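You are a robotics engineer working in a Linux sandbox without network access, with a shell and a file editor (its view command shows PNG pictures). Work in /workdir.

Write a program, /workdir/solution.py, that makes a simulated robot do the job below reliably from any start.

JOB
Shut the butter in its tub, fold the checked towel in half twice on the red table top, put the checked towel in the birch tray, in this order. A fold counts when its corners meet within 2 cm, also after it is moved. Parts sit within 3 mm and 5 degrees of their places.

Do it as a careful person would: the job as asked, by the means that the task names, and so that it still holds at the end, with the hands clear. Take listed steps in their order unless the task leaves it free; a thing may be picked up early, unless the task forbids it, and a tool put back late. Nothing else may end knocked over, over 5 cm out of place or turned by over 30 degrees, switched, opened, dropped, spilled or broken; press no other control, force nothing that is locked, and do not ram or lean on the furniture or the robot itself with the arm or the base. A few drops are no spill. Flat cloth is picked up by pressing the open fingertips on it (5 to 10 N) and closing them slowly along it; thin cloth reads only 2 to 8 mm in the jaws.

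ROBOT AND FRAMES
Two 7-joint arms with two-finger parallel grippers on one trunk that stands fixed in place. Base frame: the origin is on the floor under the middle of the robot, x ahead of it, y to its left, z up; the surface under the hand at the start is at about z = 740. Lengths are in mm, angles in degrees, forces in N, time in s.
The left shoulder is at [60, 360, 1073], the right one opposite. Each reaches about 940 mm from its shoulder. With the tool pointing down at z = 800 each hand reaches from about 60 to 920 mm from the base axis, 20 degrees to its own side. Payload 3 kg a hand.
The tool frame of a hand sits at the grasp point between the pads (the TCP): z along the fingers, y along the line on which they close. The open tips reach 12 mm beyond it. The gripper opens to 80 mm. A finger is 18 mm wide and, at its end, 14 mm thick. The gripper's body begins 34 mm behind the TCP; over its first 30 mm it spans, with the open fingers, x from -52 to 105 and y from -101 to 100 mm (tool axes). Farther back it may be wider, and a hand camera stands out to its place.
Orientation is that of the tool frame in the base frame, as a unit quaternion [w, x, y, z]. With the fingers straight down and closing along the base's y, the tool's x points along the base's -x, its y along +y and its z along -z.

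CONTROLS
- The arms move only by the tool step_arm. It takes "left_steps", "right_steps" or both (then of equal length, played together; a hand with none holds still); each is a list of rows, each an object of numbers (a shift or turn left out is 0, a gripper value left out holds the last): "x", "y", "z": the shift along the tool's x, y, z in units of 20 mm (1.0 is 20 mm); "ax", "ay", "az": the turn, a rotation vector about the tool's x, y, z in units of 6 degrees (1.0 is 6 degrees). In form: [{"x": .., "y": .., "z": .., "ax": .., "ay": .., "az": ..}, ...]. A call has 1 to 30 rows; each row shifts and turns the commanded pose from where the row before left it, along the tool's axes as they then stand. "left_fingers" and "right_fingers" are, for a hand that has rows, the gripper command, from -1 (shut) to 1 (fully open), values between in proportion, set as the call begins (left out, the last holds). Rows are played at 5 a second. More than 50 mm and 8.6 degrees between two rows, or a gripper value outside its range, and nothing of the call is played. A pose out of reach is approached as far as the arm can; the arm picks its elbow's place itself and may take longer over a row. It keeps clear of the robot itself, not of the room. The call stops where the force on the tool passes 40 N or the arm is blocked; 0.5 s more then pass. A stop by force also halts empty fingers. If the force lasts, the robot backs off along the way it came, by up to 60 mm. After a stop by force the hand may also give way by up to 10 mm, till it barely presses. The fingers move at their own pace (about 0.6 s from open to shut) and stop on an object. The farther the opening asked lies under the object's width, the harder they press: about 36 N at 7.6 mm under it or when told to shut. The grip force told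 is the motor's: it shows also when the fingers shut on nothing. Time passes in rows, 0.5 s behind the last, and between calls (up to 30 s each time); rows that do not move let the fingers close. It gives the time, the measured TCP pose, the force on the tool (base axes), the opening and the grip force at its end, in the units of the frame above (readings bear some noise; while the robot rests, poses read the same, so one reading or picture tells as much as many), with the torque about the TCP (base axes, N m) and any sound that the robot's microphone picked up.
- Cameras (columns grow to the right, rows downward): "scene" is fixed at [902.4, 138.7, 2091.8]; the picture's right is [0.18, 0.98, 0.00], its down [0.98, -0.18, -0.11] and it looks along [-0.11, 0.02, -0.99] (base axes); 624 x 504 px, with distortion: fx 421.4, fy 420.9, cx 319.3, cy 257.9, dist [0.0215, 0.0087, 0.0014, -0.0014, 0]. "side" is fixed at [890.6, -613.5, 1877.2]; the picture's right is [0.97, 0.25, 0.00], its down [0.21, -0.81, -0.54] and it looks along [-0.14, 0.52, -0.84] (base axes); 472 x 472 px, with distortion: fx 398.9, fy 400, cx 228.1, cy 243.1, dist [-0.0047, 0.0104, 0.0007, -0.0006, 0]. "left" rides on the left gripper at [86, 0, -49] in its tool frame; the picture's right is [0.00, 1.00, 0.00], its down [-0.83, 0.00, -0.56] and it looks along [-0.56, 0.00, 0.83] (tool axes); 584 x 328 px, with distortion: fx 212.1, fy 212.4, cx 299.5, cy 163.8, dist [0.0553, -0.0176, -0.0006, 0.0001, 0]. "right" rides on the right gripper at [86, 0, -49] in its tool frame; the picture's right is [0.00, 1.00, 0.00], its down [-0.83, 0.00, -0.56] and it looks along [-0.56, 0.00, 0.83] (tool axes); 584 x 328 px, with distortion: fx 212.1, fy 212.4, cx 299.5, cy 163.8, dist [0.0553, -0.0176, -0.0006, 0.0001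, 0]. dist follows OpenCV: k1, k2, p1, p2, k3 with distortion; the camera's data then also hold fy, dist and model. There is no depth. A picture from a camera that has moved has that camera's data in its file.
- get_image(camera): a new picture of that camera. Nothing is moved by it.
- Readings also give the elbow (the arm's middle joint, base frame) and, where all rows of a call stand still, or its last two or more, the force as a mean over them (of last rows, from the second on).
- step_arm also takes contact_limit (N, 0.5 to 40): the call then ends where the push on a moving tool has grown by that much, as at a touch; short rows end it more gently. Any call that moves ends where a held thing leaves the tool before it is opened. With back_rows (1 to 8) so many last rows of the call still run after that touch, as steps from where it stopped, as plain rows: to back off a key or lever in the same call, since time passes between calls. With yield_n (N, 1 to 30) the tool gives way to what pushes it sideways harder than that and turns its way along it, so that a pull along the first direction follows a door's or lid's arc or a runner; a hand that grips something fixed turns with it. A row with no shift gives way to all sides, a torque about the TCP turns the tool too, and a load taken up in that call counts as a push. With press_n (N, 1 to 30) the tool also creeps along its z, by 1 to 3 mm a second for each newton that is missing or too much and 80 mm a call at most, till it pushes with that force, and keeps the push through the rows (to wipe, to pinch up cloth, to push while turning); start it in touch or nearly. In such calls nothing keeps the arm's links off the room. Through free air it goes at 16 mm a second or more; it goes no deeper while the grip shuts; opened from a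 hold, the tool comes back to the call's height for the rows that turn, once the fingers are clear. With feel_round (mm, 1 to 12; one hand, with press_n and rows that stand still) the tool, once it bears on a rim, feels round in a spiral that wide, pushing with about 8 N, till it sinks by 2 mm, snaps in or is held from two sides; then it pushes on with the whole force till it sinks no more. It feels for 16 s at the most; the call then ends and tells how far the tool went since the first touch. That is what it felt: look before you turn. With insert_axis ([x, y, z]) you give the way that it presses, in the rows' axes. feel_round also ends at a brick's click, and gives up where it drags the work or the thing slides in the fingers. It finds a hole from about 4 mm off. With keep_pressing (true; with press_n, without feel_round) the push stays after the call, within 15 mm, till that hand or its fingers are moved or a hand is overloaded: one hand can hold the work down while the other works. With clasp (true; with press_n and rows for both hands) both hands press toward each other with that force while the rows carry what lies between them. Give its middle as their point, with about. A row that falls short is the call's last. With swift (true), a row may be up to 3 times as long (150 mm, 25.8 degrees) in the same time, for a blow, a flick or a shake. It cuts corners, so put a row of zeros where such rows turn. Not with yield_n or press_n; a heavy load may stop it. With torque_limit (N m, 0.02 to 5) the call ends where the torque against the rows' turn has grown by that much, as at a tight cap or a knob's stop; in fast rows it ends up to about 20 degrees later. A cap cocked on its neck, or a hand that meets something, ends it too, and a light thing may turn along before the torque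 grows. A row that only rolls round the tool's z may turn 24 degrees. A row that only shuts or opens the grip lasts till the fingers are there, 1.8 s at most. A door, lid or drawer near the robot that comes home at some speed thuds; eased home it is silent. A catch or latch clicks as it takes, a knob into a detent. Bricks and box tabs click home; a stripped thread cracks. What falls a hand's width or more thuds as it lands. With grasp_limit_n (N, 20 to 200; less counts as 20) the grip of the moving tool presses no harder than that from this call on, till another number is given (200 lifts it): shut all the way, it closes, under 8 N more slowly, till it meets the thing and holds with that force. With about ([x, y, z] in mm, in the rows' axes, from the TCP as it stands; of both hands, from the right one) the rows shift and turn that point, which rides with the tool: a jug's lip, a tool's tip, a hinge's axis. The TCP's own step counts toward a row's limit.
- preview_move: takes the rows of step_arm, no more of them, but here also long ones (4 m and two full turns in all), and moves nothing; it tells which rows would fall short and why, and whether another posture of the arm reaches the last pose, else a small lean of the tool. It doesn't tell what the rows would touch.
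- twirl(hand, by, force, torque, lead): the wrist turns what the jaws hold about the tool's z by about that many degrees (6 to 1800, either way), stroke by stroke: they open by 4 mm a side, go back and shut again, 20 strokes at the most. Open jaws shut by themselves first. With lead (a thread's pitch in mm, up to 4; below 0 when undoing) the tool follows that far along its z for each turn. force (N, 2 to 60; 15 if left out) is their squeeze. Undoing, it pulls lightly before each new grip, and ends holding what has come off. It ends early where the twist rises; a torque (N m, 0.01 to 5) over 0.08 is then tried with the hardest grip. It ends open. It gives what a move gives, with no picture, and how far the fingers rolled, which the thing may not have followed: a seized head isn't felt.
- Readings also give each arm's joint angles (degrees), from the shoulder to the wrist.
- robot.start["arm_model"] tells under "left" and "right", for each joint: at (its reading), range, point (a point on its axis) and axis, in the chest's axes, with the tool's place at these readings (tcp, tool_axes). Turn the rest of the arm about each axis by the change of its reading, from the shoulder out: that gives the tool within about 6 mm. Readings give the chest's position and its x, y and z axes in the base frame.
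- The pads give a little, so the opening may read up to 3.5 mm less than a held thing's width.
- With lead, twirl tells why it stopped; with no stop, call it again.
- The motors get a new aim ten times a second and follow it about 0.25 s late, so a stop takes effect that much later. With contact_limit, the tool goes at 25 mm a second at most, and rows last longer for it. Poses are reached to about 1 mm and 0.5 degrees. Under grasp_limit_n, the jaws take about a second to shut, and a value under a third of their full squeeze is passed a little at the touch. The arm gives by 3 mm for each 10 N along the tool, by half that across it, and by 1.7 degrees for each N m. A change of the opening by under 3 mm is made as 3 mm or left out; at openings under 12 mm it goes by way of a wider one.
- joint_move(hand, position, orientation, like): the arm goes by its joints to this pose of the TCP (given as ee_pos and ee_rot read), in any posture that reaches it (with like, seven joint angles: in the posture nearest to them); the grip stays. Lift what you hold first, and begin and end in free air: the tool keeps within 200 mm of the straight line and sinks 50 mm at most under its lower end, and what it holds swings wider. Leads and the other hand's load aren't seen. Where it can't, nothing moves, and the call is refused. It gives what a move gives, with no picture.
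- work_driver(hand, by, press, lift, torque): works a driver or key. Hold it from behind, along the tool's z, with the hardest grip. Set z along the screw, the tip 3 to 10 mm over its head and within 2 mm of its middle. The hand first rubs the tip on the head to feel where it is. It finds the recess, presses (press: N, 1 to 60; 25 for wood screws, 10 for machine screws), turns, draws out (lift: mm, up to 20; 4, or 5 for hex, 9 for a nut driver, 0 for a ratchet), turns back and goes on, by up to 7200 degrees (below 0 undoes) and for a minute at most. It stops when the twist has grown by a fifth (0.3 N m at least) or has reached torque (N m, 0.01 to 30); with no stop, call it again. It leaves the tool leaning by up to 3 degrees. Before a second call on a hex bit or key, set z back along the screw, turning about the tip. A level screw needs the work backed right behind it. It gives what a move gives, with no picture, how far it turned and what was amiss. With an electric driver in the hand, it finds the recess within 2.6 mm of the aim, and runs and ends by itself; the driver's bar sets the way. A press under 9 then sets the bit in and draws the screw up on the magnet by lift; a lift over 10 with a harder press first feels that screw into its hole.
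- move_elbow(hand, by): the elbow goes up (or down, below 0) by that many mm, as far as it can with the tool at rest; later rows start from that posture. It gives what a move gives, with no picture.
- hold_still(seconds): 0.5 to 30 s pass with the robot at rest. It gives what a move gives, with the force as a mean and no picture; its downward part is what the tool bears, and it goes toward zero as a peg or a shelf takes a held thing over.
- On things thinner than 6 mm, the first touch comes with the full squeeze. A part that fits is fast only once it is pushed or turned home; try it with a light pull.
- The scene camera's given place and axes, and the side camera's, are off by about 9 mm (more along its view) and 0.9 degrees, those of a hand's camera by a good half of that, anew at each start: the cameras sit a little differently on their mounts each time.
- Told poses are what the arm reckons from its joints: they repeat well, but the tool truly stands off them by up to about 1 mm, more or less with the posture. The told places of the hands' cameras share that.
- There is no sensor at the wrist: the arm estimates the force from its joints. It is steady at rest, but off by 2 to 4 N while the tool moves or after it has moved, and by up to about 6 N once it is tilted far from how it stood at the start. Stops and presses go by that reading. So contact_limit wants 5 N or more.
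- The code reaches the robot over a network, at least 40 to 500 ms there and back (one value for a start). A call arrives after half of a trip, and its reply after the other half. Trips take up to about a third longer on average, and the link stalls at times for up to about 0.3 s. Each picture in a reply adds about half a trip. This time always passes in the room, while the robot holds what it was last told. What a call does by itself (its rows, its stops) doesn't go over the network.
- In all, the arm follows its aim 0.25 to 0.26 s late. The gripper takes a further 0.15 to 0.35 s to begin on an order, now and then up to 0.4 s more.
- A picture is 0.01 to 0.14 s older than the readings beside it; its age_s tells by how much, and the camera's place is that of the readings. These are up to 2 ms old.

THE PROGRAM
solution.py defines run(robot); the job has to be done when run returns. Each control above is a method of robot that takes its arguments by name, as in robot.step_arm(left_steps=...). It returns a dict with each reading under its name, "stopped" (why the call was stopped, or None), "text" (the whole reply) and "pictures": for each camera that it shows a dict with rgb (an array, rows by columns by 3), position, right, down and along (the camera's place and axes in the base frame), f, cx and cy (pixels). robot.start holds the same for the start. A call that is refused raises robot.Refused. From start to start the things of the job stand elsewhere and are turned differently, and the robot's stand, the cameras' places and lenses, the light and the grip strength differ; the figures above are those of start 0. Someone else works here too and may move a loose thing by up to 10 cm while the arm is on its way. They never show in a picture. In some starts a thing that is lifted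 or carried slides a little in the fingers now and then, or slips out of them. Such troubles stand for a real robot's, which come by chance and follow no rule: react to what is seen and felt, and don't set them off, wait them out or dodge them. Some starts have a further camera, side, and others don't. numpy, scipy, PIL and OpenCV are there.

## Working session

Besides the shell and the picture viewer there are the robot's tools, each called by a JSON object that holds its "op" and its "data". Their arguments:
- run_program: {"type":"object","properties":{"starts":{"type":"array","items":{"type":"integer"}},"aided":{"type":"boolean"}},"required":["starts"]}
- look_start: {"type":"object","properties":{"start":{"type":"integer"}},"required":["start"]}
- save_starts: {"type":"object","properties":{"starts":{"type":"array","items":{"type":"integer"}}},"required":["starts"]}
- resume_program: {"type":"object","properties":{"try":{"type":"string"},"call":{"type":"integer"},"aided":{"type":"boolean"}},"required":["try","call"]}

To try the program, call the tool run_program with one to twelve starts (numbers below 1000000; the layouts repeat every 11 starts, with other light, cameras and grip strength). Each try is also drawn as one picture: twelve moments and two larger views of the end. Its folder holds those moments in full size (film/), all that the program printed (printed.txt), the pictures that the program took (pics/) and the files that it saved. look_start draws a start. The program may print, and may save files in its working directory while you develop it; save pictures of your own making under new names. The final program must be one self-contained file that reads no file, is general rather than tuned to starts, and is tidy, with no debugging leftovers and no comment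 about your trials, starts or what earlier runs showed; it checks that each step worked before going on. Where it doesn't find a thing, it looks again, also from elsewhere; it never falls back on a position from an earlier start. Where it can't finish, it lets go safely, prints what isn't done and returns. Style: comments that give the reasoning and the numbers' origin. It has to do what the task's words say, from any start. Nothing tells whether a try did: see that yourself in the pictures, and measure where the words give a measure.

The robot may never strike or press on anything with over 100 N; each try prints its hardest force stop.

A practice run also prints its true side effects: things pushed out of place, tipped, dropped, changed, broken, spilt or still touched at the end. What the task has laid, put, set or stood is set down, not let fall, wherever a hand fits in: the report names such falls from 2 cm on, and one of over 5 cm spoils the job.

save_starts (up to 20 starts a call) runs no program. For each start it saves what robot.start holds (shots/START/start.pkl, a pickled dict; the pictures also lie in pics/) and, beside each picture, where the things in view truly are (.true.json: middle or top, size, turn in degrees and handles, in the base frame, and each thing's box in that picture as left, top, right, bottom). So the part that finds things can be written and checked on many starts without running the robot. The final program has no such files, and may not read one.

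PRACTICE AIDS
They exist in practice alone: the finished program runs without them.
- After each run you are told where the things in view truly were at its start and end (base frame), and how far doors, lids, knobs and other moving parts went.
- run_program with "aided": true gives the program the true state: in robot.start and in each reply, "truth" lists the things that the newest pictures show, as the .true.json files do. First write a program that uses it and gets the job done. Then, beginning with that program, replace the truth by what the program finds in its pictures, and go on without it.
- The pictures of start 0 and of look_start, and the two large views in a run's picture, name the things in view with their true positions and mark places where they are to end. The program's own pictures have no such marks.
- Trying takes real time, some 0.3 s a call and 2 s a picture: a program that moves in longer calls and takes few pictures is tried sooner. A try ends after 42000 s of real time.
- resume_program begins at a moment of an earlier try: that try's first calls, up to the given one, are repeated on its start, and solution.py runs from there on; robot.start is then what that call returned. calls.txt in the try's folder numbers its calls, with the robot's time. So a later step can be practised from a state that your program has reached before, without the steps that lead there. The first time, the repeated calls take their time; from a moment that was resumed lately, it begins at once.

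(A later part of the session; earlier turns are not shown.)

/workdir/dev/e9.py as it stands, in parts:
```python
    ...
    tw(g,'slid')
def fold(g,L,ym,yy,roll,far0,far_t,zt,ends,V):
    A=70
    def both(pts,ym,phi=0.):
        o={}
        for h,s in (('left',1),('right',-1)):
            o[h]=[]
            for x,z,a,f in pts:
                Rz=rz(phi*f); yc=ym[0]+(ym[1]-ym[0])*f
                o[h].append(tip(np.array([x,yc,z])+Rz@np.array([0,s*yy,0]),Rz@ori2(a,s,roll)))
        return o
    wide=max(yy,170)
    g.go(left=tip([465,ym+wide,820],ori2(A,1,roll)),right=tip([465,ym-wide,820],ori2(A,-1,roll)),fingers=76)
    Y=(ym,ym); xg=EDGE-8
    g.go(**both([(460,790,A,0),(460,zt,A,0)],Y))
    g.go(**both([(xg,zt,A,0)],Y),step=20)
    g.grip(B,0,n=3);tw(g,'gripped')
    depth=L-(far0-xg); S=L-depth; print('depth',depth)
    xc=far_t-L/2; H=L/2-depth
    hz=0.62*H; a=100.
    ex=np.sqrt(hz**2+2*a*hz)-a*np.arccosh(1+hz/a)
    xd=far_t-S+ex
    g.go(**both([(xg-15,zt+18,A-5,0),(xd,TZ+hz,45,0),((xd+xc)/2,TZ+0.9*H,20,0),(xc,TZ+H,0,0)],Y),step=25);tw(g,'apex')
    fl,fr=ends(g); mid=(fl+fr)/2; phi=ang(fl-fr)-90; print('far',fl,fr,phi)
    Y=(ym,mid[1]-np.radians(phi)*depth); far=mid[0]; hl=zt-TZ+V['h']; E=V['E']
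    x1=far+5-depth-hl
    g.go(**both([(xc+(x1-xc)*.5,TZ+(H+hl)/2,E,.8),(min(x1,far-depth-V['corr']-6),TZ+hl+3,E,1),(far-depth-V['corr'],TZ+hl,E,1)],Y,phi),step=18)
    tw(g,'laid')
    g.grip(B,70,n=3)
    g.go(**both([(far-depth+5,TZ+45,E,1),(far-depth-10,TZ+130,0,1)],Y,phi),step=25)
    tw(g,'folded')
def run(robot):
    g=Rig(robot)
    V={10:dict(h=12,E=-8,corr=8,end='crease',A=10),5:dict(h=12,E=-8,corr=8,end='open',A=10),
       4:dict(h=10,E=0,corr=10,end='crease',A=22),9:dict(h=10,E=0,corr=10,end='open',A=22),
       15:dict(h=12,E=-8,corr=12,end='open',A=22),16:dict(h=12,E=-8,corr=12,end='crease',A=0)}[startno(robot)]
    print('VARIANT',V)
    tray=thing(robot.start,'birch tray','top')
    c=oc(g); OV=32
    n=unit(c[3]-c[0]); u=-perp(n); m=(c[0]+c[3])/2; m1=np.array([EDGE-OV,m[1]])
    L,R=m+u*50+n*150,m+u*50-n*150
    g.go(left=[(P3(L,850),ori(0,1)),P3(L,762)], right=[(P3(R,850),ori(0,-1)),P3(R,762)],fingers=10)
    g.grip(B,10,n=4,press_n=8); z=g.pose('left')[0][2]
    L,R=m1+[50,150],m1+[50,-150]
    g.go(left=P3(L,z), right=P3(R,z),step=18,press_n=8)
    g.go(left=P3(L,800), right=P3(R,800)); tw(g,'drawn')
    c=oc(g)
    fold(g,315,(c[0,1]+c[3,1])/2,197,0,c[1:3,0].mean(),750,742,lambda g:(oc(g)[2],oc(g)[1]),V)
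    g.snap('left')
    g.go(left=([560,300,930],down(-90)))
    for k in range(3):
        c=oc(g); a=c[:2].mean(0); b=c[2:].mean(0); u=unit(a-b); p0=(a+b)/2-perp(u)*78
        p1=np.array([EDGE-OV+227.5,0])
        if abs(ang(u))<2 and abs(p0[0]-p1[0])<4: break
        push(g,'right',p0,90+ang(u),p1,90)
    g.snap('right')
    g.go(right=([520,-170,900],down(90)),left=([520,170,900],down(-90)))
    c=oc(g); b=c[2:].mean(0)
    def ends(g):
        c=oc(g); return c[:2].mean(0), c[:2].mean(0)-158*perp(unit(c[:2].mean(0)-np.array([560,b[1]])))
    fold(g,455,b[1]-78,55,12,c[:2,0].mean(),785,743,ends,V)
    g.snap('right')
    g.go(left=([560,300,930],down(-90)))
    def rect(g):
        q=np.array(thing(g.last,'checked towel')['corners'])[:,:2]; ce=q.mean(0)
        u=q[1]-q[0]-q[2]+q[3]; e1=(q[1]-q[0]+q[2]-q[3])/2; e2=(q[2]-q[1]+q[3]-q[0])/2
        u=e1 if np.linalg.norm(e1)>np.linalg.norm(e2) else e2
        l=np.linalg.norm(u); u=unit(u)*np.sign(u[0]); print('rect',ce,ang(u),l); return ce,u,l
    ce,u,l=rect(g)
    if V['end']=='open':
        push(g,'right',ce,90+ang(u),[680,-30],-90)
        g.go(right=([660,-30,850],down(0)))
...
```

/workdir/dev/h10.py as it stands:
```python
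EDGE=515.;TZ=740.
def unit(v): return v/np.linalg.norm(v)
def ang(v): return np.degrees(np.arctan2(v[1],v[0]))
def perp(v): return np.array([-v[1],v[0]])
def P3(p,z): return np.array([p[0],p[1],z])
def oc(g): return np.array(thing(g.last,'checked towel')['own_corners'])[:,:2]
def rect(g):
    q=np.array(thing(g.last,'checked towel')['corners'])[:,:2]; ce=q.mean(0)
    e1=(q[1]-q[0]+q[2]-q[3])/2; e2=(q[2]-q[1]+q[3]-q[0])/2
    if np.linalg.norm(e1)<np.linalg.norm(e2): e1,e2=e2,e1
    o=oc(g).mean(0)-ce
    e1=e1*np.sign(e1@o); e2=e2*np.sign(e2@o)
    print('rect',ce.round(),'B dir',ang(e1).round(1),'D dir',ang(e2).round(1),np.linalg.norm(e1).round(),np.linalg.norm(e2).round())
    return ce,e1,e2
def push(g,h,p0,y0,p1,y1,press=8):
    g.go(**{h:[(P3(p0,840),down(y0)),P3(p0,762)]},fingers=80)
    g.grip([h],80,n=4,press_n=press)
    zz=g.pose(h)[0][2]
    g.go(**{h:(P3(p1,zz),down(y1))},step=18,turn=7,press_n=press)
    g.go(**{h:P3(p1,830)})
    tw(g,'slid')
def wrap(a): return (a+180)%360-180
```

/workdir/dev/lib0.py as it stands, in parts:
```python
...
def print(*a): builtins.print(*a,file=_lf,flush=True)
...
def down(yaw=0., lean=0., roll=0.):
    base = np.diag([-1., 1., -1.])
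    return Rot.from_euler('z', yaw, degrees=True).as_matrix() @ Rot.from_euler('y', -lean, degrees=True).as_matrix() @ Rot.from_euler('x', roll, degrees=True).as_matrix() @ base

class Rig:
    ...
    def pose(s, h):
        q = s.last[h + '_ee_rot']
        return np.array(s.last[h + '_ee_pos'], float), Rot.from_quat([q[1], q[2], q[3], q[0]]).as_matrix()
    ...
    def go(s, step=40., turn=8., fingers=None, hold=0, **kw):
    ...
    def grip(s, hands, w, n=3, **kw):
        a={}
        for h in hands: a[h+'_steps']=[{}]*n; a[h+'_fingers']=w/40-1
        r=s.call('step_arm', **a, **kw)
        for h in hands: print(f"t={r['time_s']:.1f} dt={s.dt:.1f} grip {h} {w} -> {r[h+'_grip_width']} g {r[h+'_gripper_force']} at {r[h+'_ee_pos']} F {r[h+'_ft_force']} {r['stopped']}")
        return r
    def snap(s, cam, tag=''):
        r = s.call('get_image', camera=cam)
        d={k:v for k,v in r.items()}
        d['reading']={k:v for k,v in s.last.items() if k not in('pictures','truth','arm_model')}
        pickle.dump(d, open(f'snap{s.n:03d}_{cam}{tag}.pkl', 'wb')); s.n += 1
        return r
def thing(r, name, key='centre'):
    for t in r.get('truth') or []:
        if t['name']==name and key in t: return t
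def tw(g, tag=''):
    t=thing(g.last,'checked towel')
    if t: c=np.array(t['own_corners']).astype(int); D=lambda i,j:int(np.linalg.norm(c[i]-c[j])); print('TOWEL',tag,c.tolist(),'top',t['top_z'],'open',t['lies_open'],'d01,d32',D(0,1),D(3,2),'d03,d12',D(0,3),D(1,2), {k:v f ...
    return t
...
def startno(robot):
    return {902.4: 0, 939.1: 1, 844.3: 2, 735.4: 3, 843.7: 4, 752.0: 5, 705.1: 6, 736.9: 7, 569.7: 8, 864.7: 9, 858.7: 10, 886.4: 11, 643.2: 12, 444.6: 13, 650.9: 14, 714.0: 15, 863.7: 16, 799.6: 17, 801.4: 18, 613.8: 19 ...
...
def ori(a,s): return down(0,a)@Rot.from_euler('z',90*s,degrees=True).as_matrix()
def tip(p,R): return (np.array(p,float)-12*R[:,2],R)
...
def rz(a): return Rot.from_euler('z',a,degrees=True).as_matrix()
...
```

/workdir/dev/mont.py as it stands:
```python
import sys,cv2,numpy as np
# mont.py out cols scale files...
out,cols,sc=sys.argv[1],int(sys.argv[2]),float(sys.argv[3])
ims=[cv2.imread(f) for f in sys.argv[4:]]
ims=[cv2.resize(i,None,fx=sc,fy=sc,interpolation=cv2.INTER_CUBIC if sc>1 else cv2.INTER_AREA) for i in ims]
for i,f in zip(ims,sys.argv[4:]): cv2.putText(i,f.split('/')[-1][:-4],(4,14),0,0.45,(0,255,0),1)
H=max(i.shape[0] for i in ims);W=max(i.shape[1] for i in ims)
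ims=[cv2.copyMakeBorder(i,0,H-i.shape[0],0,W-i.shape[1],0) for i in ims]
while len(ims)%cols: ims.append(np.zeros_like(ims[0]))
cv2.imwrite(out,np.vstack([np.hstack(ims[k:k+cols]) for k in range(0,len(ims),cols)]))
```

View /workdir/dev/m.png

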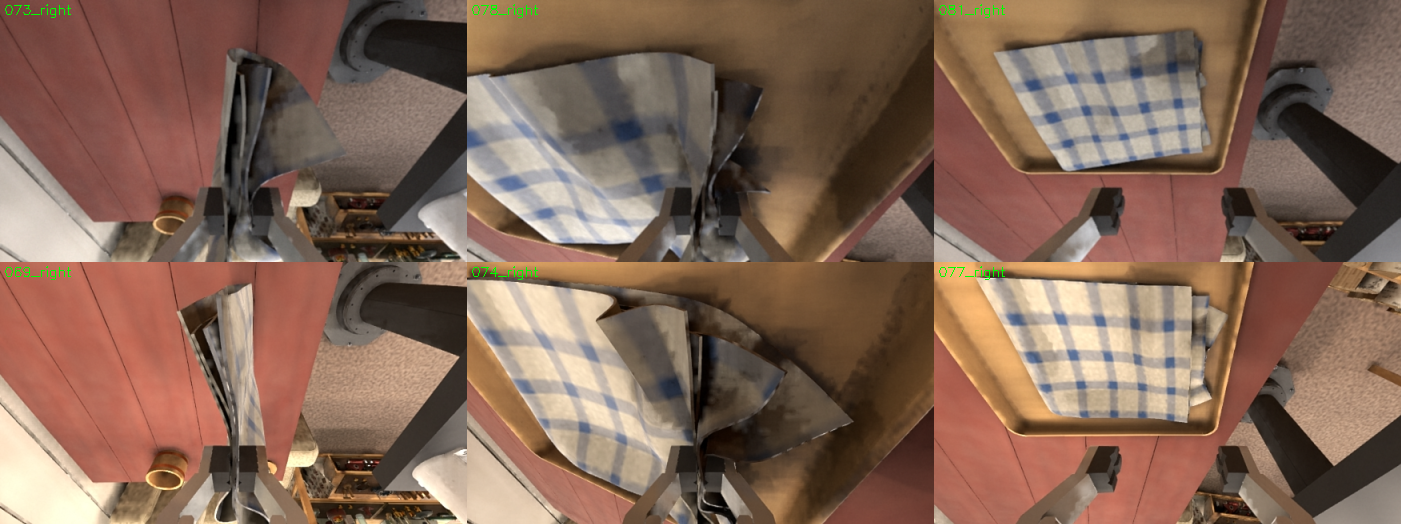

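```bash
cd /workdir; python - <<'EOF'
e9=open('dev/e9.py').read(); head=open('dev/h10.py').read()
fold=e9[e9.index('def fold('):e9.index('def run(')]
carry='''
def push2(g,h,p0,y0,p1,y1,press=8):
    g.go(**{h:[(P3(p0,840),down(y0)),P3(p0,762)]},fingers=80)
    g.grip([h],80,n=4,press_n=press)
    zz=g.pose(h)[0][2]; n=int(abs(y1-y0)//60)+1
    g.go(**{h:[(P3(p0+(p1-p0)*k/n,zz),down(y0+(y1-y0)*k/n)) for k in range(1,n+1)]},step=18,turn=7.6,press_n=press)
    g.go(**{h:P3(p1,830)})
    tw(g,'slid')
def rot2(a): return rz(a)[:2,:2]
def carry(g,tray,V):
    psi=V['psi']
    def frame():
        ce,eb,ed=rect(g); K=ce+eb/2+ed/2; lb,ld=np.linalg.norm(eb),np.linalg.norm(ed); ub,ud=eb/lb,ed/ld
        a=V['a'] if V['a']>0 else lb+V['a']; b=V['b'] if V['b']>0 else ld+V['b']
        G=K-a*ub-b*ud; d=-np.cos(np.radians(psi))*ub-np.sin(np.radians(psi))*ud
        S=max((ce+i*eb/2+j*ed/2-G)@d for i in(1,-1) for j in(1,-1))
        return ce,G,d,S
    for k in range(3):
        ce,G,d,S=frame(); da=wrap(-ang(d))
        if k==0 and abs(da)>150: da%=360
        off=rot2(da)@(ce-G)
        if abs(da)>20: p1=np.array([670.,-20.])
        else:
            p1=np.array([507+off[0],ce[1]])
            if abs(da)<3 and abs(ce[0]-p1[0])<4: break
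        y1=-45+da/2 if abs(da)>20 else (-90 if psi%180<45 else 0)
        push2(g,'left',ce,y1-da,p1,y1)
    g.go(left=([560,230,900],down(-70)))
    ce,G,d,S=frame(); off=rot2(-ang(d))@(ce-G); A=70; ym=G[1]
    def one(pts): return dict(right=[tip([x,ym,z],ori(a,-1)) for x,z,a in pts])
    g.go(**one([(460,800,A),(460,745,A)]),fingers=76)
    g.go(**one([(507,745,A)]),step=20)
    g.snap('right')
    g.grip(['right'],0,n=3);tw(g,'gripped')
    g.go(**one([(507,770,55),(525,830,25),(507+S-90,TZ+S-50,8),(507+S-50,TZ+S+45,8)]),step=20);tw(g,'lifted')
    g.snap('right')
    tc=np.array(tray['top'][:2]); ta=tray['yaw']+90; th=ta+(psi if psi<=90 else psi-180); tu=rot2(ta)[:,0]; d=rot2(th)[:,0]
    Gf=tc-(tu*12 if th-ta<60 else 0)-rot2(th)@off
    def one(pts): return dict(right=[tip(P3(Gf+d*s,745+z),rz(th)@ori(a,-1)) for s,z,a in pts])
    d0=V['drag']; x0=(Gf+d*(S+d0))[0]; a0=float(np.clip((x0-840)/3.2,8,30)) if th-ta<60 else 0; h,a1=V['rel']; print('x0',x0,a0,S)
    g.go(left=([560,-20,930],down(-70)))
    g.go(**one([(S+d0,S+45,a0)]),step=30,turn=6);tw(g,'over')
    g.go(**one([(S+d0,S+6,a0),(S+d0*.7-40,S-12,a0)]),step=12);tw(g,'touch')
    g.snap('left')
    g.go(**one([(90-38+d0*.15,90,a1),(0.3*h+4,h+8,a1),(0.3*h,h,a1)]),step=16);tw(g,'laid')
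    g.snap('right');g.snap('left')
    g.grip(['right'],50,n=3);tw(g,'opened')
    g.go(**one([(0.3*h-22,h+35,a1),(0,150,0)]),step=20);tw(g,'end');rect(g);print(tc,ta)
    g.snap('right')
'''
run='''
def run(robot):
    g=Rig(robot); n=startno(robot)
    T=[(35,32,24,(25,20),20),(35,32,24,(45,35),20),(0,21,28,(25,20),20),(0,21,28,(45,35),20),(0,21,45,(25,20),20),(0,21,45,(45,35),20),
       (0,21,79,(45,35),20),(0,21,45,(45,35),40),(20,27,30,(35,25),20),(180,-24,79,(35,25),40),(270,100,-24,(35,25),90),(90,35,21,(35,25),90)][n]
    V=dict(zip(('psi','a','b','rel','drag'),T),h=12,E=-8,corr=3)
    print('VARIANT',V)
    tray=thing(robot.start,'birch tray','top')
    c=oc(g); OV=32
    n=unit(c[3]-c[0]); u=-perp(n); m=(c[0]+c[3])/2; m1=np.array([EDGE-OV,m[1]])
    L,R=m+u*50+n*150,m+u*50-n*150
    g.go(left=[(P3(L,850),ori(0,1)),P3(L,762)], right=[(P3(R,850),ori(0,-1)),P3(R,762)],fingers=10)
    g.grip(B,10,n=4,press_n=8); z=g.pose('left')[0][2]
    L,R=m1+[50,150],m1+[50,-150]
    g.go(left=P3(L,z), right=P3(R,z),step=18,press_n=8)
    g.go(left=P3(L,800), right=P3(R,800)); tw(g,'drawn')
    c=oc(g)
    fold(g,315,(c[0,1]+c[3,1])/2,197,0,c[1:3,0].mean(),750,742,lambda g:(oc(g)[2],oc(g)[1]),V)
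    g.go(left=([560,300,930],down(-90)))
    for k in range(3):
        c=oc(g); a=c[:2].mean(0); b=c[2:].mean(0); u=unit(a-b); p0=(a+b)/2-perp(u)*78
        p1=np.array([EDGE-OV+227.5,0])
        if abs(ang(u))<2 and abs(p0[0]-p1[0])<4: break
        push(g,'right',p0,90+ang(u),p1,90)
    g.go(right=([520,-170,900],down(90)),left=([520,170,900],down(-90)))
    c=oc(g); b=c[2:].mean(0)
    def ends(g):
        c=oc(g); return c[:2].mean(0), c[:2].mean(0)-158*perp(unit(c[:2].mean(0)-np.array([560,b[1]])))
    fold(g,455,b[1]-78,55,12,c[:2,0].mean(),785,743,ends,V)
    g.snap('right')
    g.go(right=([600,-330,900],down(90)))
    carry(g,tray,V)
'''
open('dev/h12.py','w').write(head+fold+carry)
open('dev/e12.py','w').write(head+fold+carry+run)
EOF
cat dev/lib0.py dev/e12.py > solution.py; python -c "import solution"; rm -f log.txt
```

```text
(no output)
```

{"op": "run_program", "data": {"starts": [0,1,2,3,4,5,6,7,8,9,10,11], "aided": true}}

```text
start 0: the program ran to its end; ended at 134 s after 65 calls; force stops 0; side effects: none; picture: runs/014_start0/film.png
truly, at the start (base frame, mm): butter tub middle [840.0, 356.0, 770.0], turned -112.0 degrees; fluted butter pat middle [579.0, 287.0, 766.0], turned -77.0 degrees; butter tub lid middle [704.0, 378.0, 759.0], turned -96.0 degrees; checked towel middle [780.0, -5.0, 742.0], its own corners [[631.0, -233.0, 741.0], [929.0, -232.0, 741.0], [933.0, 224.0, 741.0], [625.0, 224.0, 741.0]], 98% lying open; red table top top [820.0, -55.0, 740.0], turned -90.0 degrees; birch tray top [799.0, -399.0, 745.0], turned -93.0 degrees; birch tray middle [799.0, -399.0, 754.0], turned -93.0 degrees
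truly, at the end (base frame, mm): butter tub middle [840.0, 356.0, 770.0], turned -112.0 degrees; fluted butter pat middle [579.0, 287.0, 766.0], turned -77.0 degrees; butter tub lid middle [704.0, 378.0, 759.0], turned -96.0 degrees; checked towel middle [776.0, -395.0, 750.0], its own corners [[672.0, -479.0, 748.0], [670.0, -480.0, 746.0], [676.0, -471.0, 751.0], [673.0, -472.0, 749.0]], 26% lying open; red table top top [820.0, -55.0, 740.0], turned -90.0 degrees; birch tray top [799.0, -399.0, 745.0], turned -93.0 degrees; birch tray middle [799.0, -399.0, 754.0], turned -93.0 degrees; round butter board middle [579.0, 287.0, 744.0], turned -77.0 degrees

start 1: the program ran to its end; ended at 125 s after 61 calls; force stops 0; side effects: none; picture: runs/014_start1/film.png
truly, at the start (base frame, mm): butter tub middle [860.0, 335.0, 770.0], turned -53.0 degrees; fluted butter pat middle [580.0, 341.0, 766.0], turned -80.0 degrees; butter tub lid middle [719.0, 302.0, 759.0], turned -82.0 degrees; checked towel middle [780.0, -5.0, 742.0], its own corners [[631.0, -233.0, 741.0], [929.0, -232.0, 741.0], [933.0, 224.0, 741.0], [625.0, 224.0, 741.0]], 98% lying open; red table top top [820.0, -55.0, 740.0], turned -90.0 degrees; birch tray top [810.0, -401.0, 745.0], turned -84.0 degrees; round butter board middle [580.0, 341.0, 744.0], turned -80.0 degrees
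truly, at the end (base frame, mm): butter tub middle [860.0, 335.0, 770.0], turned -53.0 degrees; fluted butter pat middle [580.0, 341.0, 766.0], turned -80.0 degrees; butter tub lid middle [719.0, 302.0, 759.0], turned -82.0 degrees; checked towel middle [795.0, -408.0, 748.0], its own corners [[698.0, -497.0, 748.0], [697.0, -500.0, 746.0], [699.0, -491.0, 751.0], [693.0, -491.0, 749.0]], 27% lying open; red table top top [820.0, -55.0, 740.0], turned -90.0 degrees; birch tray top [810.0, -401.0, 745.0], turned -84.0 degrees; birch tray middle [810.0, -401.0, 754.0], turned -84.0 degrees; round butter board middle [580.0, 341.0, 744.0], turned -80.0 degrees

start 2: the program ran to its end; ended at 140 s after 65 calls; force stops 0; side effects: none; picture: runs/014_start2/film.png
truly, at the start (base frame, mm): butter tub middle [848.0, 311.0, 770.0], turned -70.0 degrees; fluted butter pat middle [583.0, 322.0, 766.0], turned -89.0 degrees; butter tub lid middle [713.0, 372.0, 759.0], turned -81.0 degrees; checked towel middle [780.0, -5.0, 742.0], its own corners [[631.0, -233.0, 741.0], [929.0, -232.0, 741.0], [933.0, 224.0, 741.0], [625.0, 224.0, 741.0]], 98% lying open; red table top top [820.0, -55.0, 740.0], turned -90.0 degrees; birch tray top [711.0, -382.0, 745.0], turned -92.0 degrees; round butter board middle [583.0, 322.0, 744.0], turned -89.0 degrees; birch tray middle [711.0, -382.0, 754.0], turned -92.0 degrees
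truly, at the end (base frame, mm): butter tub middle [848.0, 311.0, 770.0], turned -70.0 degrees; fluted butter pat middle [583.0, 322.0, 766.0], turned -89.0 degrees; butter tub lid middle [713.0, 372.0, 759.0], turned -81.0 degrees; checked towel middle [698.0, -406.0, 751.0], its own corners [[574.0, -453.0, 747.0], [575.0, -454.0, 746.0], [589.0, -450.0, 751.0], [585.0, -450.0, 749.0]], 25% lying open; red table top top [820.0, -55.0, 740.0], turned -90.0 degrees; birch tray top [711.0, -382.0, 745.0], turned -92.0 degrees; birch tray middle [711.0, -382.0, 754.0], turned -92.0 degrees; round butter board middle [583.0, 322.0, 744.0], turned -89.0 degrees

start 3: the program ran to its end; ended at 131 s after 65 calls; force stops 0; side effects: none; picture: runs/014_start3/film.png
truly, at the start (base frame, mm): butter tub middle [850.0, 339.0, 770.0], turned -54.0 degrees; fluted butter pat middle [592.0, 304.0, 766.0], turned -72.0 degrees; butter tub lid middle [711.0, 342.0, 759.0], turned -90.0 degrees; checked towel middle [780.0, -5.0, 742.0], its own corners [[631.0, -233.0, 741.0], [929.0, -232.0, 741.0], [933.0, 224.0, 741.0], [625.0, 224.0, 741.0]], 98% lying open; red table top top [820.0, -55.0, 740.0], turned -90.0 degrees; birch tray top [765.0, -398.0, 745.0], turned -99.0 degrees; round butter board middle [592.0, 304.0, 744.0], turned -72.0 degrees; birch tray middle [765.0, -398.0, 754.0], turned -99.0 degrees
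truly, at the end (base frame, mm): butter tub middle [850.0, 339.0, 770.0], turned -54.0 degrees; fluted butter pat middle [592.0, 304.0, 766.0], turned -72.0 degrees; butter tub lid middle [711.0, 342.0, 759.0], turned -90.0 degrees; checked towel middle [756.0, -409.0, 751.0], its own corners [[628.0, -446.0, 748.0], [629.0, -447.0, 746.0], [634.0, -441.0, 751.0], [629.0, -441.0, 749.0]], 24% lying open; red table top top [820.0, -55.0, 740.0], turned -90.0 degrees; birch tray top [765.0, -398.0, 745.0], turned -99.0 degrees; birch tray middle [765.0, -398.0, 754.0], turned -99.0 degrees; round butter board middle [592.0, 304.0, 744.0], turned -72.0 degrees

start 4: the program ran to its end; ended at 135 s after 65 calls; force stops 0; side effects: none; picture: runs/014_start4/film.png
truly, at the start (base frame, mm): butter tub middle [853.0, 336.0, 770.0], turned -69.0 degrees; fluted butter pat middle [583.0, 374.0, 766.0], turned -94.0 degrees; butter tub lid middle [711.0, 365.0, 759.0], turned -83.0 degrees; checked towel middle [780.0, -5.0, 742.0], its own corners [[631.0, -233.0, 741.0], [929.0, -232.0, 741.0], [933.0, 224.0, 741.0], [625.0, 224.0, 741.0]], 98% lying open; red table top top [820.0, -55.0, 740.0], turned -90.0 degrees; birch tray top [728.0, -390.0, 745.0], turned -76.0 degrees; round butter board middle [583.0, 374.0, 744.0], turned -94.0 degrees; birch tray middle [728.0, -390.0, 754.0], turned -76.0 degrees
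truly, at the end (base frame, mm): butter tub middle [853.0, 336.0, 770.0], turned -69.0 degrees; fluted butter pat middle [583.0, 374.0, 766.0], turned -94.0 degrees; butter tub lid middle [711.0, 365.0, 759.0], turned -83.0 degrees; checked towel middle [716.0, -406.0, 750.0], its own corners [[612.0, -496.0, 747.0], [615.0, -497.0, 746.0], [630.0, -495.0, 751.0], [625.0, -494.0, 749.0]], 26% lying open; red table top top [820.0, -55.0, 740.0], turned -90.0 degrees; birch tray top [728.0, -390.0, 745.0], turned -76.0 degrees; birch tray middle [728.0, -390.0, 754.0], turned -76.0 degrees; round butter board middle [583.0, 374.0, 744.0], turned -94.0 degrees

start 5: the program ran to its end; ended at 130 s after 65 calls; force stops 0; side effects: none; picture: runs/014_start5/film.png
truly, at the start (base frame, mm): butter tub middle [843.0, 362.0, 770.0], turned -118.0 degrees; fluted butter pat middle [591.0, 373.0, 766.0], turned -88.0 degrees; butter tub lid middle [710.0, 330.0, 759.0], turned -90.0 degrees; checked towel middle [780.0, -5.0, 742.0], its own corners [[631.0, -233.0, 741.0], [929.0, -232.0, 741.0], [933.0, 224.0, 741.0], [625.0, 224.0, 741.0]], 98% lying open; red table top top [820.0, -55.0, 740.0], turned -90.0 degrees; birch tray top [699.0, -407.0, 745.0], turned -93.0 degrees; round butter board middle [591.0, 373.0, 744.0], turned -88.0 degrees; birch tray middle [699.0, -407.0, 754.0], turned -93.0 degrees
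truly, at the end (base frame, mm): butter tub middle [843.0, 362.0, 770.0], turned -118.0 degrees; fluted butter pat middle [591.0, 373.0, 766.0], turned -88.0 degrees; butter tub lid middle [710.0, 330.0, 759.0], turned -90.0 degrees; checked towel middle [686.0, -416.0, 748.0], its own corners [[567.0, -479.0, 748.0], [569.0, -482.0, 746.0], [570.0, -468.0, 751.0], [567.0, -472.0, 749.0]], 27% lying open; red table top top [820.0, -55.0, 740.0], turned -90.0 degrees; birch tray top [699.0, -407.0, 745.0], turned -93.0 degrees; birch tray middle [699.0, -407.0, 754.0], turned -93.0 degrees; round butter board middle [591.0, 373.0, 744.0], turned -88.0 degrees

start 6: the program ran to its end; ended at 133 s after 65 calls; force stops 0; side effects: none; picture: runs/014_start6/film.png
truly, at the start (base frame, mm): butter tub middle [865.0, 340.0, 770.0], turned -80.0 degrees; fluted butter pat middle [592.0, 327.0, 766.0], turned -82.0 degrees; butter tub lid middle [707.0, 294.0, 759.0], turned -96.0 degrees; checked towel middle [780.0, -5.0, 742.0], its own corners [[631.0, -233.0, 741.0], [929.0, -232.0, 741.0], [933.0, 224.0, 741.0], [625.0, 224.0, 741.0]], 98% lying open; red table top top [820.0, -55.0, 740.0], turned -90.0 degrees; birch tray top [736.0, -360.0, 745.0], turned -92.0 degrees; round butter board middle [592.0, 327.0, 744.0], turned -82.0 degrees
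truly, at the end (base frame, mm): butter tub middle [865.0, 340.0, 770.0], turned -80.0 degrees; fluted butter pat middle [592.0, 327.0, 766.0], turned -82.0 degrees; butter tub lid middle [707.0, 294.0, 759.0], turned -96.0 degrees; checked towel middle [722.0, -360.0, 749.0], its own corners [[608.0, -432.0, 746.0], [666.0, -374.0, 746.0], [615.0, -427.0, 749.0], [610.0, -428.0, 748.0]], 26% lying open; red table top top [820.0, -55.0, 740.0], turned -90.0 degrees; birch tray top [736.0, -360.0, 745.0], turned -92.0 degrees; birch tray middle [736.0, -360.0, 754.0], turned -92.0 degrees; round butter board middle [592.0, 327.0, 744.0], turned -82.0 degrees

start 7: the program ran to its end; ended at 143 s after 65 calls; force stops 0; side effects: none; picture: runs/014_start7/film.png
truly, at the start (base frame, mm): butter tub middle [840.0, 325.0, 770.0], turned -83.0 degrees; fluted butter pat middle [571.0, 274.0, 766.0], turned -89.0 degrees; butter tub lid middle [688.0, 344.0, 759.0], turned -103.0 degrees; checked towel middle [780.0, -5.0, 742.0], its own corners [[631.0, -233.0, 741.0], [929.0, -232.0, 741.0], [933.0, 224.0, 741.0], [625.0, 224.0, 741.0]], 98% lying open; red table top top [820.0, -55.0, 740.0], turned -90.0 degrees; birch tray top [740.0, -403.0, 745.0], turned -84.0 degrees; round butter board middle [571.0, 274.0, 744.0], turned -89.0 degrees
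truly, at the end (base frame, mm): butter tub middle [840.0, 325.0, 770.0], turned -83.0 degrees; fluted butter pat middle [571.0, 274.0, 766.0], turned -89.0 degrees; butter tub lid middle [688.0, 344.0, 759.0], turned -103.0 degrees; checked towel middle [730.0, -413.0, 748.0], its own corners [[620.0, -494.0, 747.0], [623.0, -496.0, 746.0], [629.0, -483.0, 751.0], [625.0, -491.0, 749.0]], 26% lying open; red table top top [820.0, -55.0, 740.0], turned -90.0 degrees; birch tray top [740.0, -403.0, 745.0], turned -84.0 degrees; birch tray middle [740.0, -403.0, 754.0], turned -84.0 degrees; round butter board middle [571.0, 274.0, 744.0], turned -89.0 degrees

start 8: the program ran to its end; ended at 122 s after 61 calls; force stops 0; side effects: none; picture: runs/014_start8/film.png
truly, at the start (base frame, mm): butter tub middle [862.0, 368.0, 770.0], turned -68.0 degrees; fluted butter pat middle [590.0, 306.0, 766.0], turned -119.0 degrees; butter tub lid middle [729.0, 362.0, 759.0], turned -79.0 degrees; checked towel middle [780.0, -5.0, 742.0], its own corners [[631.0, -233.0, 741.0], [929.0, -232.0, 741.0], [933.0, 224.0, 741.0], [625.0, 224.0, 741.0]], 98% lying open; red table top top [820.0, -55.0, 740.0], turned -90.0 degrees; birch tray top [692.0, -371.0, 745.0], turned -87.0 degrees; round butter board middle [590.0, 306.0, 744.0], turned -119.0 degrees; birch tray middle [692.0, -371.0, 754.0], turned -87.0 degrees
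truly, at the end (base frame, mm): butter tub middle [862.0, 368.0, 770.0], turned -68.0 degrees; fluted butter pat middle [590.0, 306.0, 766.0], turned -119.0 degrees; butter tub lid middle [729.0, 362.0, 759.0], turned -79.0 degrees; checked towel middle [674.0, -377.0, 748.0], its own corners [[566.0, -460.0, 748.0], [566.0, -463.0, 746.0], [575.0, -450.0, 751.0], [573.0, -453.0, 749.0]], 27% lying open; red table top top [820.0, -55.0, 740.0], turned -90.0 degrees; birch tray top [692.0, -371.0, 745.0], turned -87.0 degrees; birch tray middle [692.0, -371.0, 754.0], turned -87.0 degrees; round butter board middle [590.0, 306.0, 744.0], turned -119.0 degrees

start 9: the program ran to its end; ended at 117 s after 57 calls; force stops 0; side effects: none; picture: runs/014_start9/film.png
truly, at the start (base frame, mm): butter tub middle [830.0, 351.0, 770.0], turned -97.0 degrees; fluted butter pat middle [599.0, 314.0, 766.0], turned -98.0 degrees; butter tub lid middle [710.0, 330.0, 759.0], turned -90.0 degrees; checked towel middle [780.0, -5.0, 742.0], its own corners [[631.0, -233.0, 741.0], [929.0, -232.0, 741.0], [933.0, 224.0, 741.0], [625.0, 224.0, 741.0]], 98% lying open; red table top top [820.0, -55.0, 740.0], turned -90.0 degrees; birch tray top [769.0, -420.0, 745.0], turned -89.0 degrees
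truly, at the end (base frame, mm): butter tub middle [830.0, 351.0, 770.0], turned -97.0 degrees; fluted butter pat middle [599.0, 314.0, 766.0], turned -98.0 degrees; butter tub lid middle [710.0, 330.0, 759.0], turned -90.0 degrees; checked towel middle [757.0, -418.0, 749.0], its own corners [[867.0, -346.0, 747.0], [852.0, -344.0, 746.0], [867.0, -337.0, 750.0], [873.0, -341.0, 749.0]], 26% lying open; red table top top [820.0, -55.0, 740.0], turned -90.0 degrees; birch tray top [769.0, -420.0, 745.0], turned -89.0 degrees; birch tray middle [769.0, -420.0, 754.0], turned -89.0 degrees; round butter board middle [599.0, 314.0, 744.0], turned -98.0 degrees

start 10: the program ran to its end; ended at 124 s after 65 calls; force stops 0; side effects: none; picture: runs/014_start10/film.png
truly, at the start (base frame, mm): butter tub middle [851.0, 370.0, 770.0], turned -109.0 degrees; fluted butter pat middle [590.0, 354.0, 766.0], turned -101.0 degrees; butter tub lid middle [724.0, 372.0, 759.0], turned -87.0 degrees; checked towel middle [780.0, -5.0, 742.0], its own corners [[631.0, -233.0, 741.0], [929.0, -232.0, 741.0], [933.0, 224.0, 741.0], [625.0, 224.0, 741.0]], 98% lying open; red table top top [820.0, -55.0, 740.0], turned -90.0 degrees; birch tray top [769.0, -416.0, 745.0], turned -88.0 degrees; round butter board middle [590.0, 354.0, 744.0], turned -101.0 degrees; birch tray middle [769.0, -416.0, 754.0], turned -88.0 degrees
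truly, at the end (base frame, mm): butter tub middle [851.0, 370.0, 770.0], turned -109.0 degrees; fluted butter pat middle [590.0, 354.0, 766.0], turned -101.0 degrees; butter tub lid middle [724.0, 372.0, 759.0], turned -87.0 degrees; checked towel middle [785.0, -413.0, 752.0], its own corners [[869.0, -332.0, 748.0], [866.0, -333.0, 746.0], [858.0, -331.0, 751.0], [865.0, -334.0, 749.0]], 20% lying open; red table top top [820.0, -55.0, 740.0], turned -90.0 degrees; birch tray top [769.0, -416.0, 745.0], turned -88.0 degrees; birch tray middle [769.0, -416.0, 754.0], turned -88.0 degrees; round butter board middle [590.0, 354.0, 744.0], turned -101.0 degrees

start 11: the program ran to its end; ended at 121 s after 61 calls; force stops 0; side effects: none; picture: runs/014_start11/film.png
truly, at the start (base frame, mm): butter tub middle [840.0, 356.0, 770.0], turned -112.0 degrees; fluted butter pat middle [579.0, 287.0, 766.0], turned -77.0 degrees; butter tub lid middle [704.0, 378.0, 759.0], turned -96.0 degrees; checked towel middle [780.0, -5.0, 742.0], its own corners [[631.0, -233.0, 741.0], [929.0, -232.0, 741.0], [933.0, 224.0, 741.0], [625.0, 224.0, 741.0]], 98% lying open; red table top top [820.0, -55.0, 740.0], turned -90.0 degrees; birch tray top [799.0, -399.0, 745.0], turned -93.0 degrees; round butter board middle [579.0, 287.0, 744.0], turned -77.0 degrees
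truly, at the end (base frame, mm): butter tub middle [840.0, 356.0, 770.0], turned -112.0 degrees; fluted butter pat middle [579.0, 287.0, 766.0], turned -77.0 degrees; butter tub lid middle [704.0, 378.0, 759.0], turned -96.0 degrees; checked towel middle [750.0, -381.0, 757.0], its own corners [[686.0, -474.0, 747.0], [688.0, -475.0, 746.0], [697.0, -469.0, 751.0], [693.0, -472.0, 749.0]], 16% lying open; red table top top [820.0, -55.0, 740.0], turned -90.0 degrees; birch tray top [799.0, -399.0, 745.0], turned -93.0 degrees; birch tray middle [799.0, -399.0, 754.0], turned -93.0 degrees; round butter board middle [579.0, 287.0, 744.0], turned -77.0 degrees
```

```bash
cd /workdir; for s in 0 1 2 3 4 5 6 7 8 9 10 11; do d=runs/014_start$s; echo == $s; grep -E "VARIANT|TOWEL (folded|lifted|end)|STOP" $d/log.txt | cut -c1-150;  grep -E "TOWEL gripped" $d/log.txt | tail -1 | cut -c1-150; grep rect $d/log.txt | tail -1; done
```

```text
== 0
VARIANT {'psi': 35, 'a': 32, 'b': 24, 'rel': (25, 20), 'drag': 20, 'h': 12, 'E': -8, 'corr': 3}
TOWEL folded [[756, -227, 742], [758, -223, 741], [764, 228, 741], [766, 228, 743]] top 749.0 open 0.52 d01,d32 4 2 d03,d12 455 451 {}
TOWEL folded [[797, 70, 743], [795, 71, 741], [796, 66, 746], [798, 66, 744]] top 761.0 open 0.26 d01,d32 3 2 d03,d12 4 7 {}
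TOWEL lifted [[683, -21, 1053], [674, -21, 1048], [685, -18, 1050], [684, -17, 1051]] top 1053.0 open 0.08 d01,d32 10 1 d03,d12 4 11 {}
TOWEL end [[672, -479, 748], [670, -480, 746], [676, -471, 751], [673, -472, 749]] top 771.0 open 0.26 d01,d32 3 3 d03,d12 7 11 {}
TOWEL gripped [[471, -20, 759], [471, -21, 751], [474, -17, 760], [472, -16, 760]] top 761.0 open 0.26 d01,d32 8 2 d03,d12 4 10 {}
rect [ 779. -389.] B dir -174.8 D dir -88.0 215.0 161.0
== 1
VARIANT {'psi': 35, 'a': 32, 'b': 24, 'rel': (45, 35), 'drag': 20, 'h': 12, 'E': -8, 'corr': 3}
TOWEL folded [[756, -229, 743], [758, -224, 741], [761, 227, 741], [763, 227, 743]] top 749.0 open 0.51 d01,d32 5 2 d03,d12 456 451 {}
TOWEL folded [[784, 75, 743], [782, 75, 741], [790, 68, 745], [791, 68, 743]] top 763.0 open 0.27 d01,d32 2 2 d03,d12 9 11 {}
TOWEL lifted [[682, -20, 1050], [674, -20, 1045], [684, -10, 1052], [683, -8, 1052]] top 1052.0 open 0.08 d01,d32 9 2 d03,d12 12 15 {}
TOWEL end [[698, -497, 748], [697, -500, 746], [699, -491, 751], [693, -491, 749]] top 766.0 open 0.27 d01,d32 3 6 d03,d12 7 10 {}
TOWEL gripped [[472, -21, 759], [473, -21, 750], [471, -11, 762], [470, -9, 761]] top 764.0 open 0.26 d01,d32 9 2 d03,d12 12 15 {}
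rect [ 798. -406.] B dir -171.4 D dir -82.1 227.0 156.0
== 2
VARIANT {'psi': 0, 'a': 21, 'b': 28, 'rel': (25, 20), 'drag': 20, 'h': 12, 'E': -8, 'corr': 3}
TOWEL folded [[755, -229, 742], [757, -226, 741], [765, 225, 741], [766, 225, 743]] top 749.0 open 0.52 d01,d32 3 2 d03,d12 454 451 {}
TOWEL folded [[801, 69, 742], [799, 70, 741], [794, 65, 746], [795, 66, 744]] top 759.0 open 0.27 d01,d32 2 2 d03,d12 7 8 {}
TOWEL lifted [[656, -99, 1007], [653, -99, 1003], [659, -96, 1001], [658, -96, 1002]] top 1007.0 open 0.08 d01,d32 5 1 d03,d12 6 7 {}
TOWEL end [[574, -453, 747], [575, -454, 746], [589, -450, 751], [585, -450, 749]] top 772.0 open 0.25 d01,d32 1 4 d03,d12 11 15 {}
TOWEL gripped [[487, -98, 753], [489, -98, 751], [493, -95, 753], [492, -95, 753]] top 759.0 open 0.26 d01,d32 2 1 d03,d12 5 5 {}
rect [ 693. -405.] B dir 173.5 D dir -96.3 227.0 140.0
== 3
VARIANT {'psi': 0, 'a': 21, 'b': 28, 'rel': (45, 35), 'drag': 20, 'h': 12, 'E': -8, 'corr': 3}
TOWEL folded [[757, -228, 742], [758, -224, 741], [764, 227, 741], [766, 227, 743]] top 748.0 open 0.52 d01,d32 4 2 d03,d12 455 451 {}
TOWEL folded [[791, 78, 743], [789, 77, 741], [792, 66, 746], [793, 72, 744]] top 762.0 open 0.25 d01,d32 3 6 d03,d12 6 12 {}
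TOWEL lifted [[655, -103, 1001], [654, -102, 997], [657, -93, 1004], [656, -97, 1004]] top 1004.0 open 0.08 d01,d32 4 4 d03,d12 6 11 {}
TOWEL end [[628, -446, 748], [629, -447, 746], [634, -441, 751], [629, -441, 749]] top 782.0 open 0.24 d01,d32 2 5 d03,d12 5 9 {}
TOWEL gripped [[489, -102, 752], [492, -101, 750], [487, -93, 755], [486, -97, 754]] top 757.0 open 0.26 d01,d32 3 4 d03,d12 6 10 {}
rect [ 761. -411.] B dir 166.9 D dir -109.4 217.0 144.0
== 4
VARIANT {'psi': 0, 'a': 21, 'b': 45, 'rel': (25, 20), 'drag': 20, 'h': 12, 'E': -8, 'corr': 3}
TOWEL folded [[756, -225, 742], [758, -221, 741], [763, 229, 741], [765, 230, 743]] top 749.0 open 0.52 d01,d32 4 3 d03,d12 455 450 {}
TOWEL folded [[803, 66, 743], [801, 66, 741], [793, 66, 746], [793, 66, 744]] top 762.0 open 0.27 d01,d32 2 2 d03,d12 10 9 {}
TOWEL lifted [[649, -98, 1009], [647, -97, 1006], [662, -102, 999], [654, -100, 999]] top 1010.0 open 0.09 d01,d32 3 8 d03,d12 11 17 {}
TOWEL end [[612, -496, 747], [615, -497, 746], [630, -495, 751], [625, -494, 749]] top 780.0 open 0.26 d01,d32 3 5 d03,d12 13 15 {}
TOWEL gripped [[485, -100, 748], [488, -99, 746], [498, -103, 753], [497, -101, 752]] top 762.0 open 0.26 d01,d32 3 2 d03,d12 12 12 {}
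rect [ 715. -407.] B dir -167.4 D dir -81.2 227.0 143.0
== 5
VARIANT {'psi': 0, 'a': 21, 'b': 45, 'rel': (45, 35), 'drag': 20, 'h': 12, 'E': -8, 'corr': 3}
TOWEL folded [[757, -227, 743], [760, -224, 741], [764, 225, 741], [764, 225, 743]] top 750.0 open 0.52 d01,d32 4 2 d03,d12 452 449 {}
TOWEL folded [[794, 73, 743], [792, 74, 741], [796, 61, 746], [797, 65, 744]] top 761.0 open 0.26 d01,d32 3 4 d03,d12 8 14 {}
TOWEL lifted [[659, -96, 1006], [648, -96, 1003], [663, -86, 1009], [658, -91, 1010]] top 1010.0 open 0.09 d01,d32 11 7 d03,d12 6 19 {}
TOWEL end [[567, -479, 748], [569, -482, 746], [570, -468, 751], [567, -472, 749]] top 763.0 open 0.27 d01,d32 4 5 d03,d12 7 14 {}
TOWEL gripped [[487, -96, 753], [486, -94, 746], [487, -85, 765], [484, -91, 757]] top 765.0 open 0.27 d01,d32 7 10 d03,d12 7 21 {}
rect [ 688. -416.] B dir 174.3 D dir -95.8 226.0 157.0
== 6
VARIANT {'psi': 0, 'a': 21, 'b': 79, 'rel': (45, 35), 'drag': 20, 'h': 12, 'E': -8, 'corr': 3}
TOWEL folded [[756, -228, 742], [758, -226, 741], [764, 225, 741], [764, 225, 743]] top 750.0 open 0.52 d01,d32 3 2 d03,d12 453 451 {}
TOWEL folded [[798, 71, 743], [798, 71, 741], [796, 65, 746], [799, 66, 744]] top 763.0 open 0.26 d01,d32 2 3 d03,d12 5 8 {}
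TOWEL lifted [[615, -81, 997], [601, -49, 978], [666, -93, 1005], [664, -94, 1005]] top 1006.0 open 0.08 d01,d32 39 2 d03,d12 51 83 {}
TOWEL end [[608, -432, 746], [666, -374, 746], [615, -427, 749], [610, -428, 748]] top 763.0 open 0.26 d01,d32 82 5 d03,d12 4 73 {}
TOWEL gripped [[483, -96, 742], [483, -94, 740], [485, -93, 746], [482, -92, 744]] top 758.0 open 0.26 d01,d32 2 3 d03,d12 4 6 {}
rect [ 725. -358.] B dir 178.5 D dir -91.7 228.0 156.0
== 7
VARIANT {'psi': 0, 'a': 21, 'b': 45, 'rel': (45, 35), 'drag': 40, 'h': 12, 'E': -8, 'corr': 3}
TOWEL folded [[753, -229, 743], [756, -224, 741], [763, 226, 741], [766, 226, 743]] top 750.0 open 0.52 d01,d32 6 3 d03,d12 455 450 {}
TOWEL folded [[803, 60, 742], [800, 61, 741], [796, 50, 746], [799, 58, 744]] top 762.0 open 0.26 d01,d32 3 8 d03,d12 4 12 {}
TOWEL lifted [[662, -96, 1005], [653, -96, 1001], [667, -86, 1000], [669, -92, 1002]] top 1005.0 open 0.09 d01,d32 9 6 d03,d12 8 17 {}
TOWEL end [[620, -494, 747], [623, -496, 746], [629, -483, 751], [625, -491, 749]] top 763.0 open 0.26 d01,d32 3 9 d03,d12 6 15 {}
TOWEL gripped [[488, -97, 754], [488, -97, 746], [494, -88, 757], [492, -96, 758]] top 759.0 open 0.26 d01,d32 8 8 d03,d12 5 15 {}
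rect [ 730. -411.] B dir -176.6 D dir -86.5 229.0 156.0
== 8
VARIANT {'psi': 20, 'a': 27, 'b': 30, 'rel': (35, 25), 'drag': 20, 'h': 12, 'E': -8, 'corr': 3}
TOWEL folded [[754, -230, 742], [754, -226, 741], [752, 224, 741], [752, 227, 743]] top 749.0 open 0.54 d01,d32 4 3 d03,d12 457 450 {}
TOWEL folded [[804, 69, 743], [801, 69, 741], [799, 61, 746], [800, 63, 744]] top 760.0 open 0.27 d01,d32 3 3 d03,d12 7 9 {}
TOWEL lifted [[683, -56, 1044], [679, -57, 1040], [686, -52, 1038], [685, -52, 1039]] top 1044.0 open 0.08 d01,d32 5 1 d03,d12 6 8 {}
TOWEL end [[566, -460, 748], [566, -463, 746], [575, -450, 751], [573, -453, 749]] top 763.0 open 0.27 d01,d32 3 4 d03,d12 9 16 {}
TOWEL gripped [[477, -56, 757], [479, -57, 751], [483, -52, 757], [482, -52, 756]] top 759.0 open 0.26 d01,d32 6 1 d03,d12 6 8 {}
rect [ 673. -376.] B dir -175.2 D dir -85.4 228.0 157.0
== 9
VARIANT {'psi': 180, 'a': -24, 'b': 79, 'rel': (35, 25), 'drag': 40, 'h': 12, 'E': -8, 'corr': 3}
TOWEL folded [[756, -228, 742], [757, -224, 741], [763, 227, 741], [765, 227, 743]] top 747.0 open 0.52 d01,d32 4 2 d03,d12 455 451 {}
TOWEL folded [[786, 74, 743], [783, 73, 741], [792, 67, 745], [794, 67, 743]] top 763.0 open 0.27 d01,d32 3 2 d03,d12 10 11 {}
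TOWEL lifted [[667, 67, 784], [656, 65, 785], [675, 70, 788], [671, 64, 781]] top 1015.0 open 0.05 d01,d32 11 10 d03,d12 5 19 {}
TOWEL end [[867, -346, 747], [852, -344, 746], [867, -337, 750], [873, -341, 749]] top 766.0 open 0.26 d01,d32 15 7 d03,d12 8 17 {}
TOWEL gripped [[704, 76, 743], [702, 75, 741], [710, 69, 745], [713, 69, 743]] top 764.0 open 0.27 d01,d32 3 3 d03,d12 11 10 {}
rect [ 760. -420.] B dir 1.9 D dir 92.3 228.0 153.0
== 10
VARIANT {'psi': 270, 'a': 100, 'b': -24, 'rel': (35, 25), 'drag': 90, 'h': 12, 'E': -8, 'corr': 3}
TOWEL folded [[755, -229, 742], [757, -225, 741], [767, 225, 741], [767, 226, 743]] top 749.0 open 0.52 d01,d32 4 2 d03,d12 455 450 {}
TOWEL folded [[802, 73, 743], [800, 73, 741], [793, 68, 746], [799, 64, 744]] top 762.0 open 0.26 d01,d32 2 7 d03,d12 9 9 {}
TOWEL lifted [[553, -101, 773], [551, -92, 771], [581, -108, 780], [563, -101, 780]] top 940.0 open 0.09 d01,d32 9 19 d03,d12 12 35 {}
TOWEL end [[869, -332, 748], [866, -333, 746], [858, -331, 751], [865, -334, 749]] top 788.0 open 0.2 d01,d32 3 7 d03,d12 4 9 {}
TOWEL gripped [[638, -132, 743], [638, -130, 741], [632, -123, 746], [629, -129, 744]] top 760.0 open 0.26 d01,d32 2 7 d03,d12 9 10 {}
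rect [ 791. -418.] B dir 5.2 D dir 96.8 165.0 157.0
== 11
VARIANT {'psi': 90, 'a': 35, 'b': 21, 'rel': (35, 25), 'drag': 90, 'h': 12, 'E': -8, 'corr': 3}
TOWEL folded [[756, -229, 743], [759, -225, 741], [762, 226, 741], [765, 225, 742]] top 750.0 open 0.52 d01,d32 5 3 d03,d12 454 451 {}
TOWEL folded [[804, 67, 742], [801, 68, 741], [792, 66, 746], [798, 66, 744]] top 757.0 open 0.26 d01,d32 3 6 d03,d12 6 10 {}
TOWEL lifted [[589, 97, 938], [581, 92, 938], [593, 84, 937], [592, 89, 937]] top 939.0 open 0.09 d01,d32 9 5 d03,d12 8 14 {}
TOWEL end [[686, -474, 747], [688, -475, 746], [697, -469, 751], [693, -472, 749]] top 787.0 open 0.16 d01,d32 2 5 d03,d12 7 11 {}
TOWEL gripped [[490, 96, 749], [489, 93, 745], [492, 84, 752], [491, 89, 752]] top 757.0 open 0.26 d01,d32 5 5 d03,d12 7 11 {}
rect [ 747. -392.] B dir -99.2 D dir -176.5 157.0 123.0
```

```bash
cd /workdir; python dev/mont.py dev/m.png 3 0.8 $(for s in 0 1 8 5 7 9; do ls runs/014_start$s/pics/*_right.png | tail -1; done) $(for s in 0 1 8; do ls runs/014_start$s/pics/*_right.png | tail -3 | head -1; done)  $(for s in 0 1 8; do ls runs/014_start$s/pics/*_right.png | tail -4 | head -1; done)
```

```text
(no output)
```

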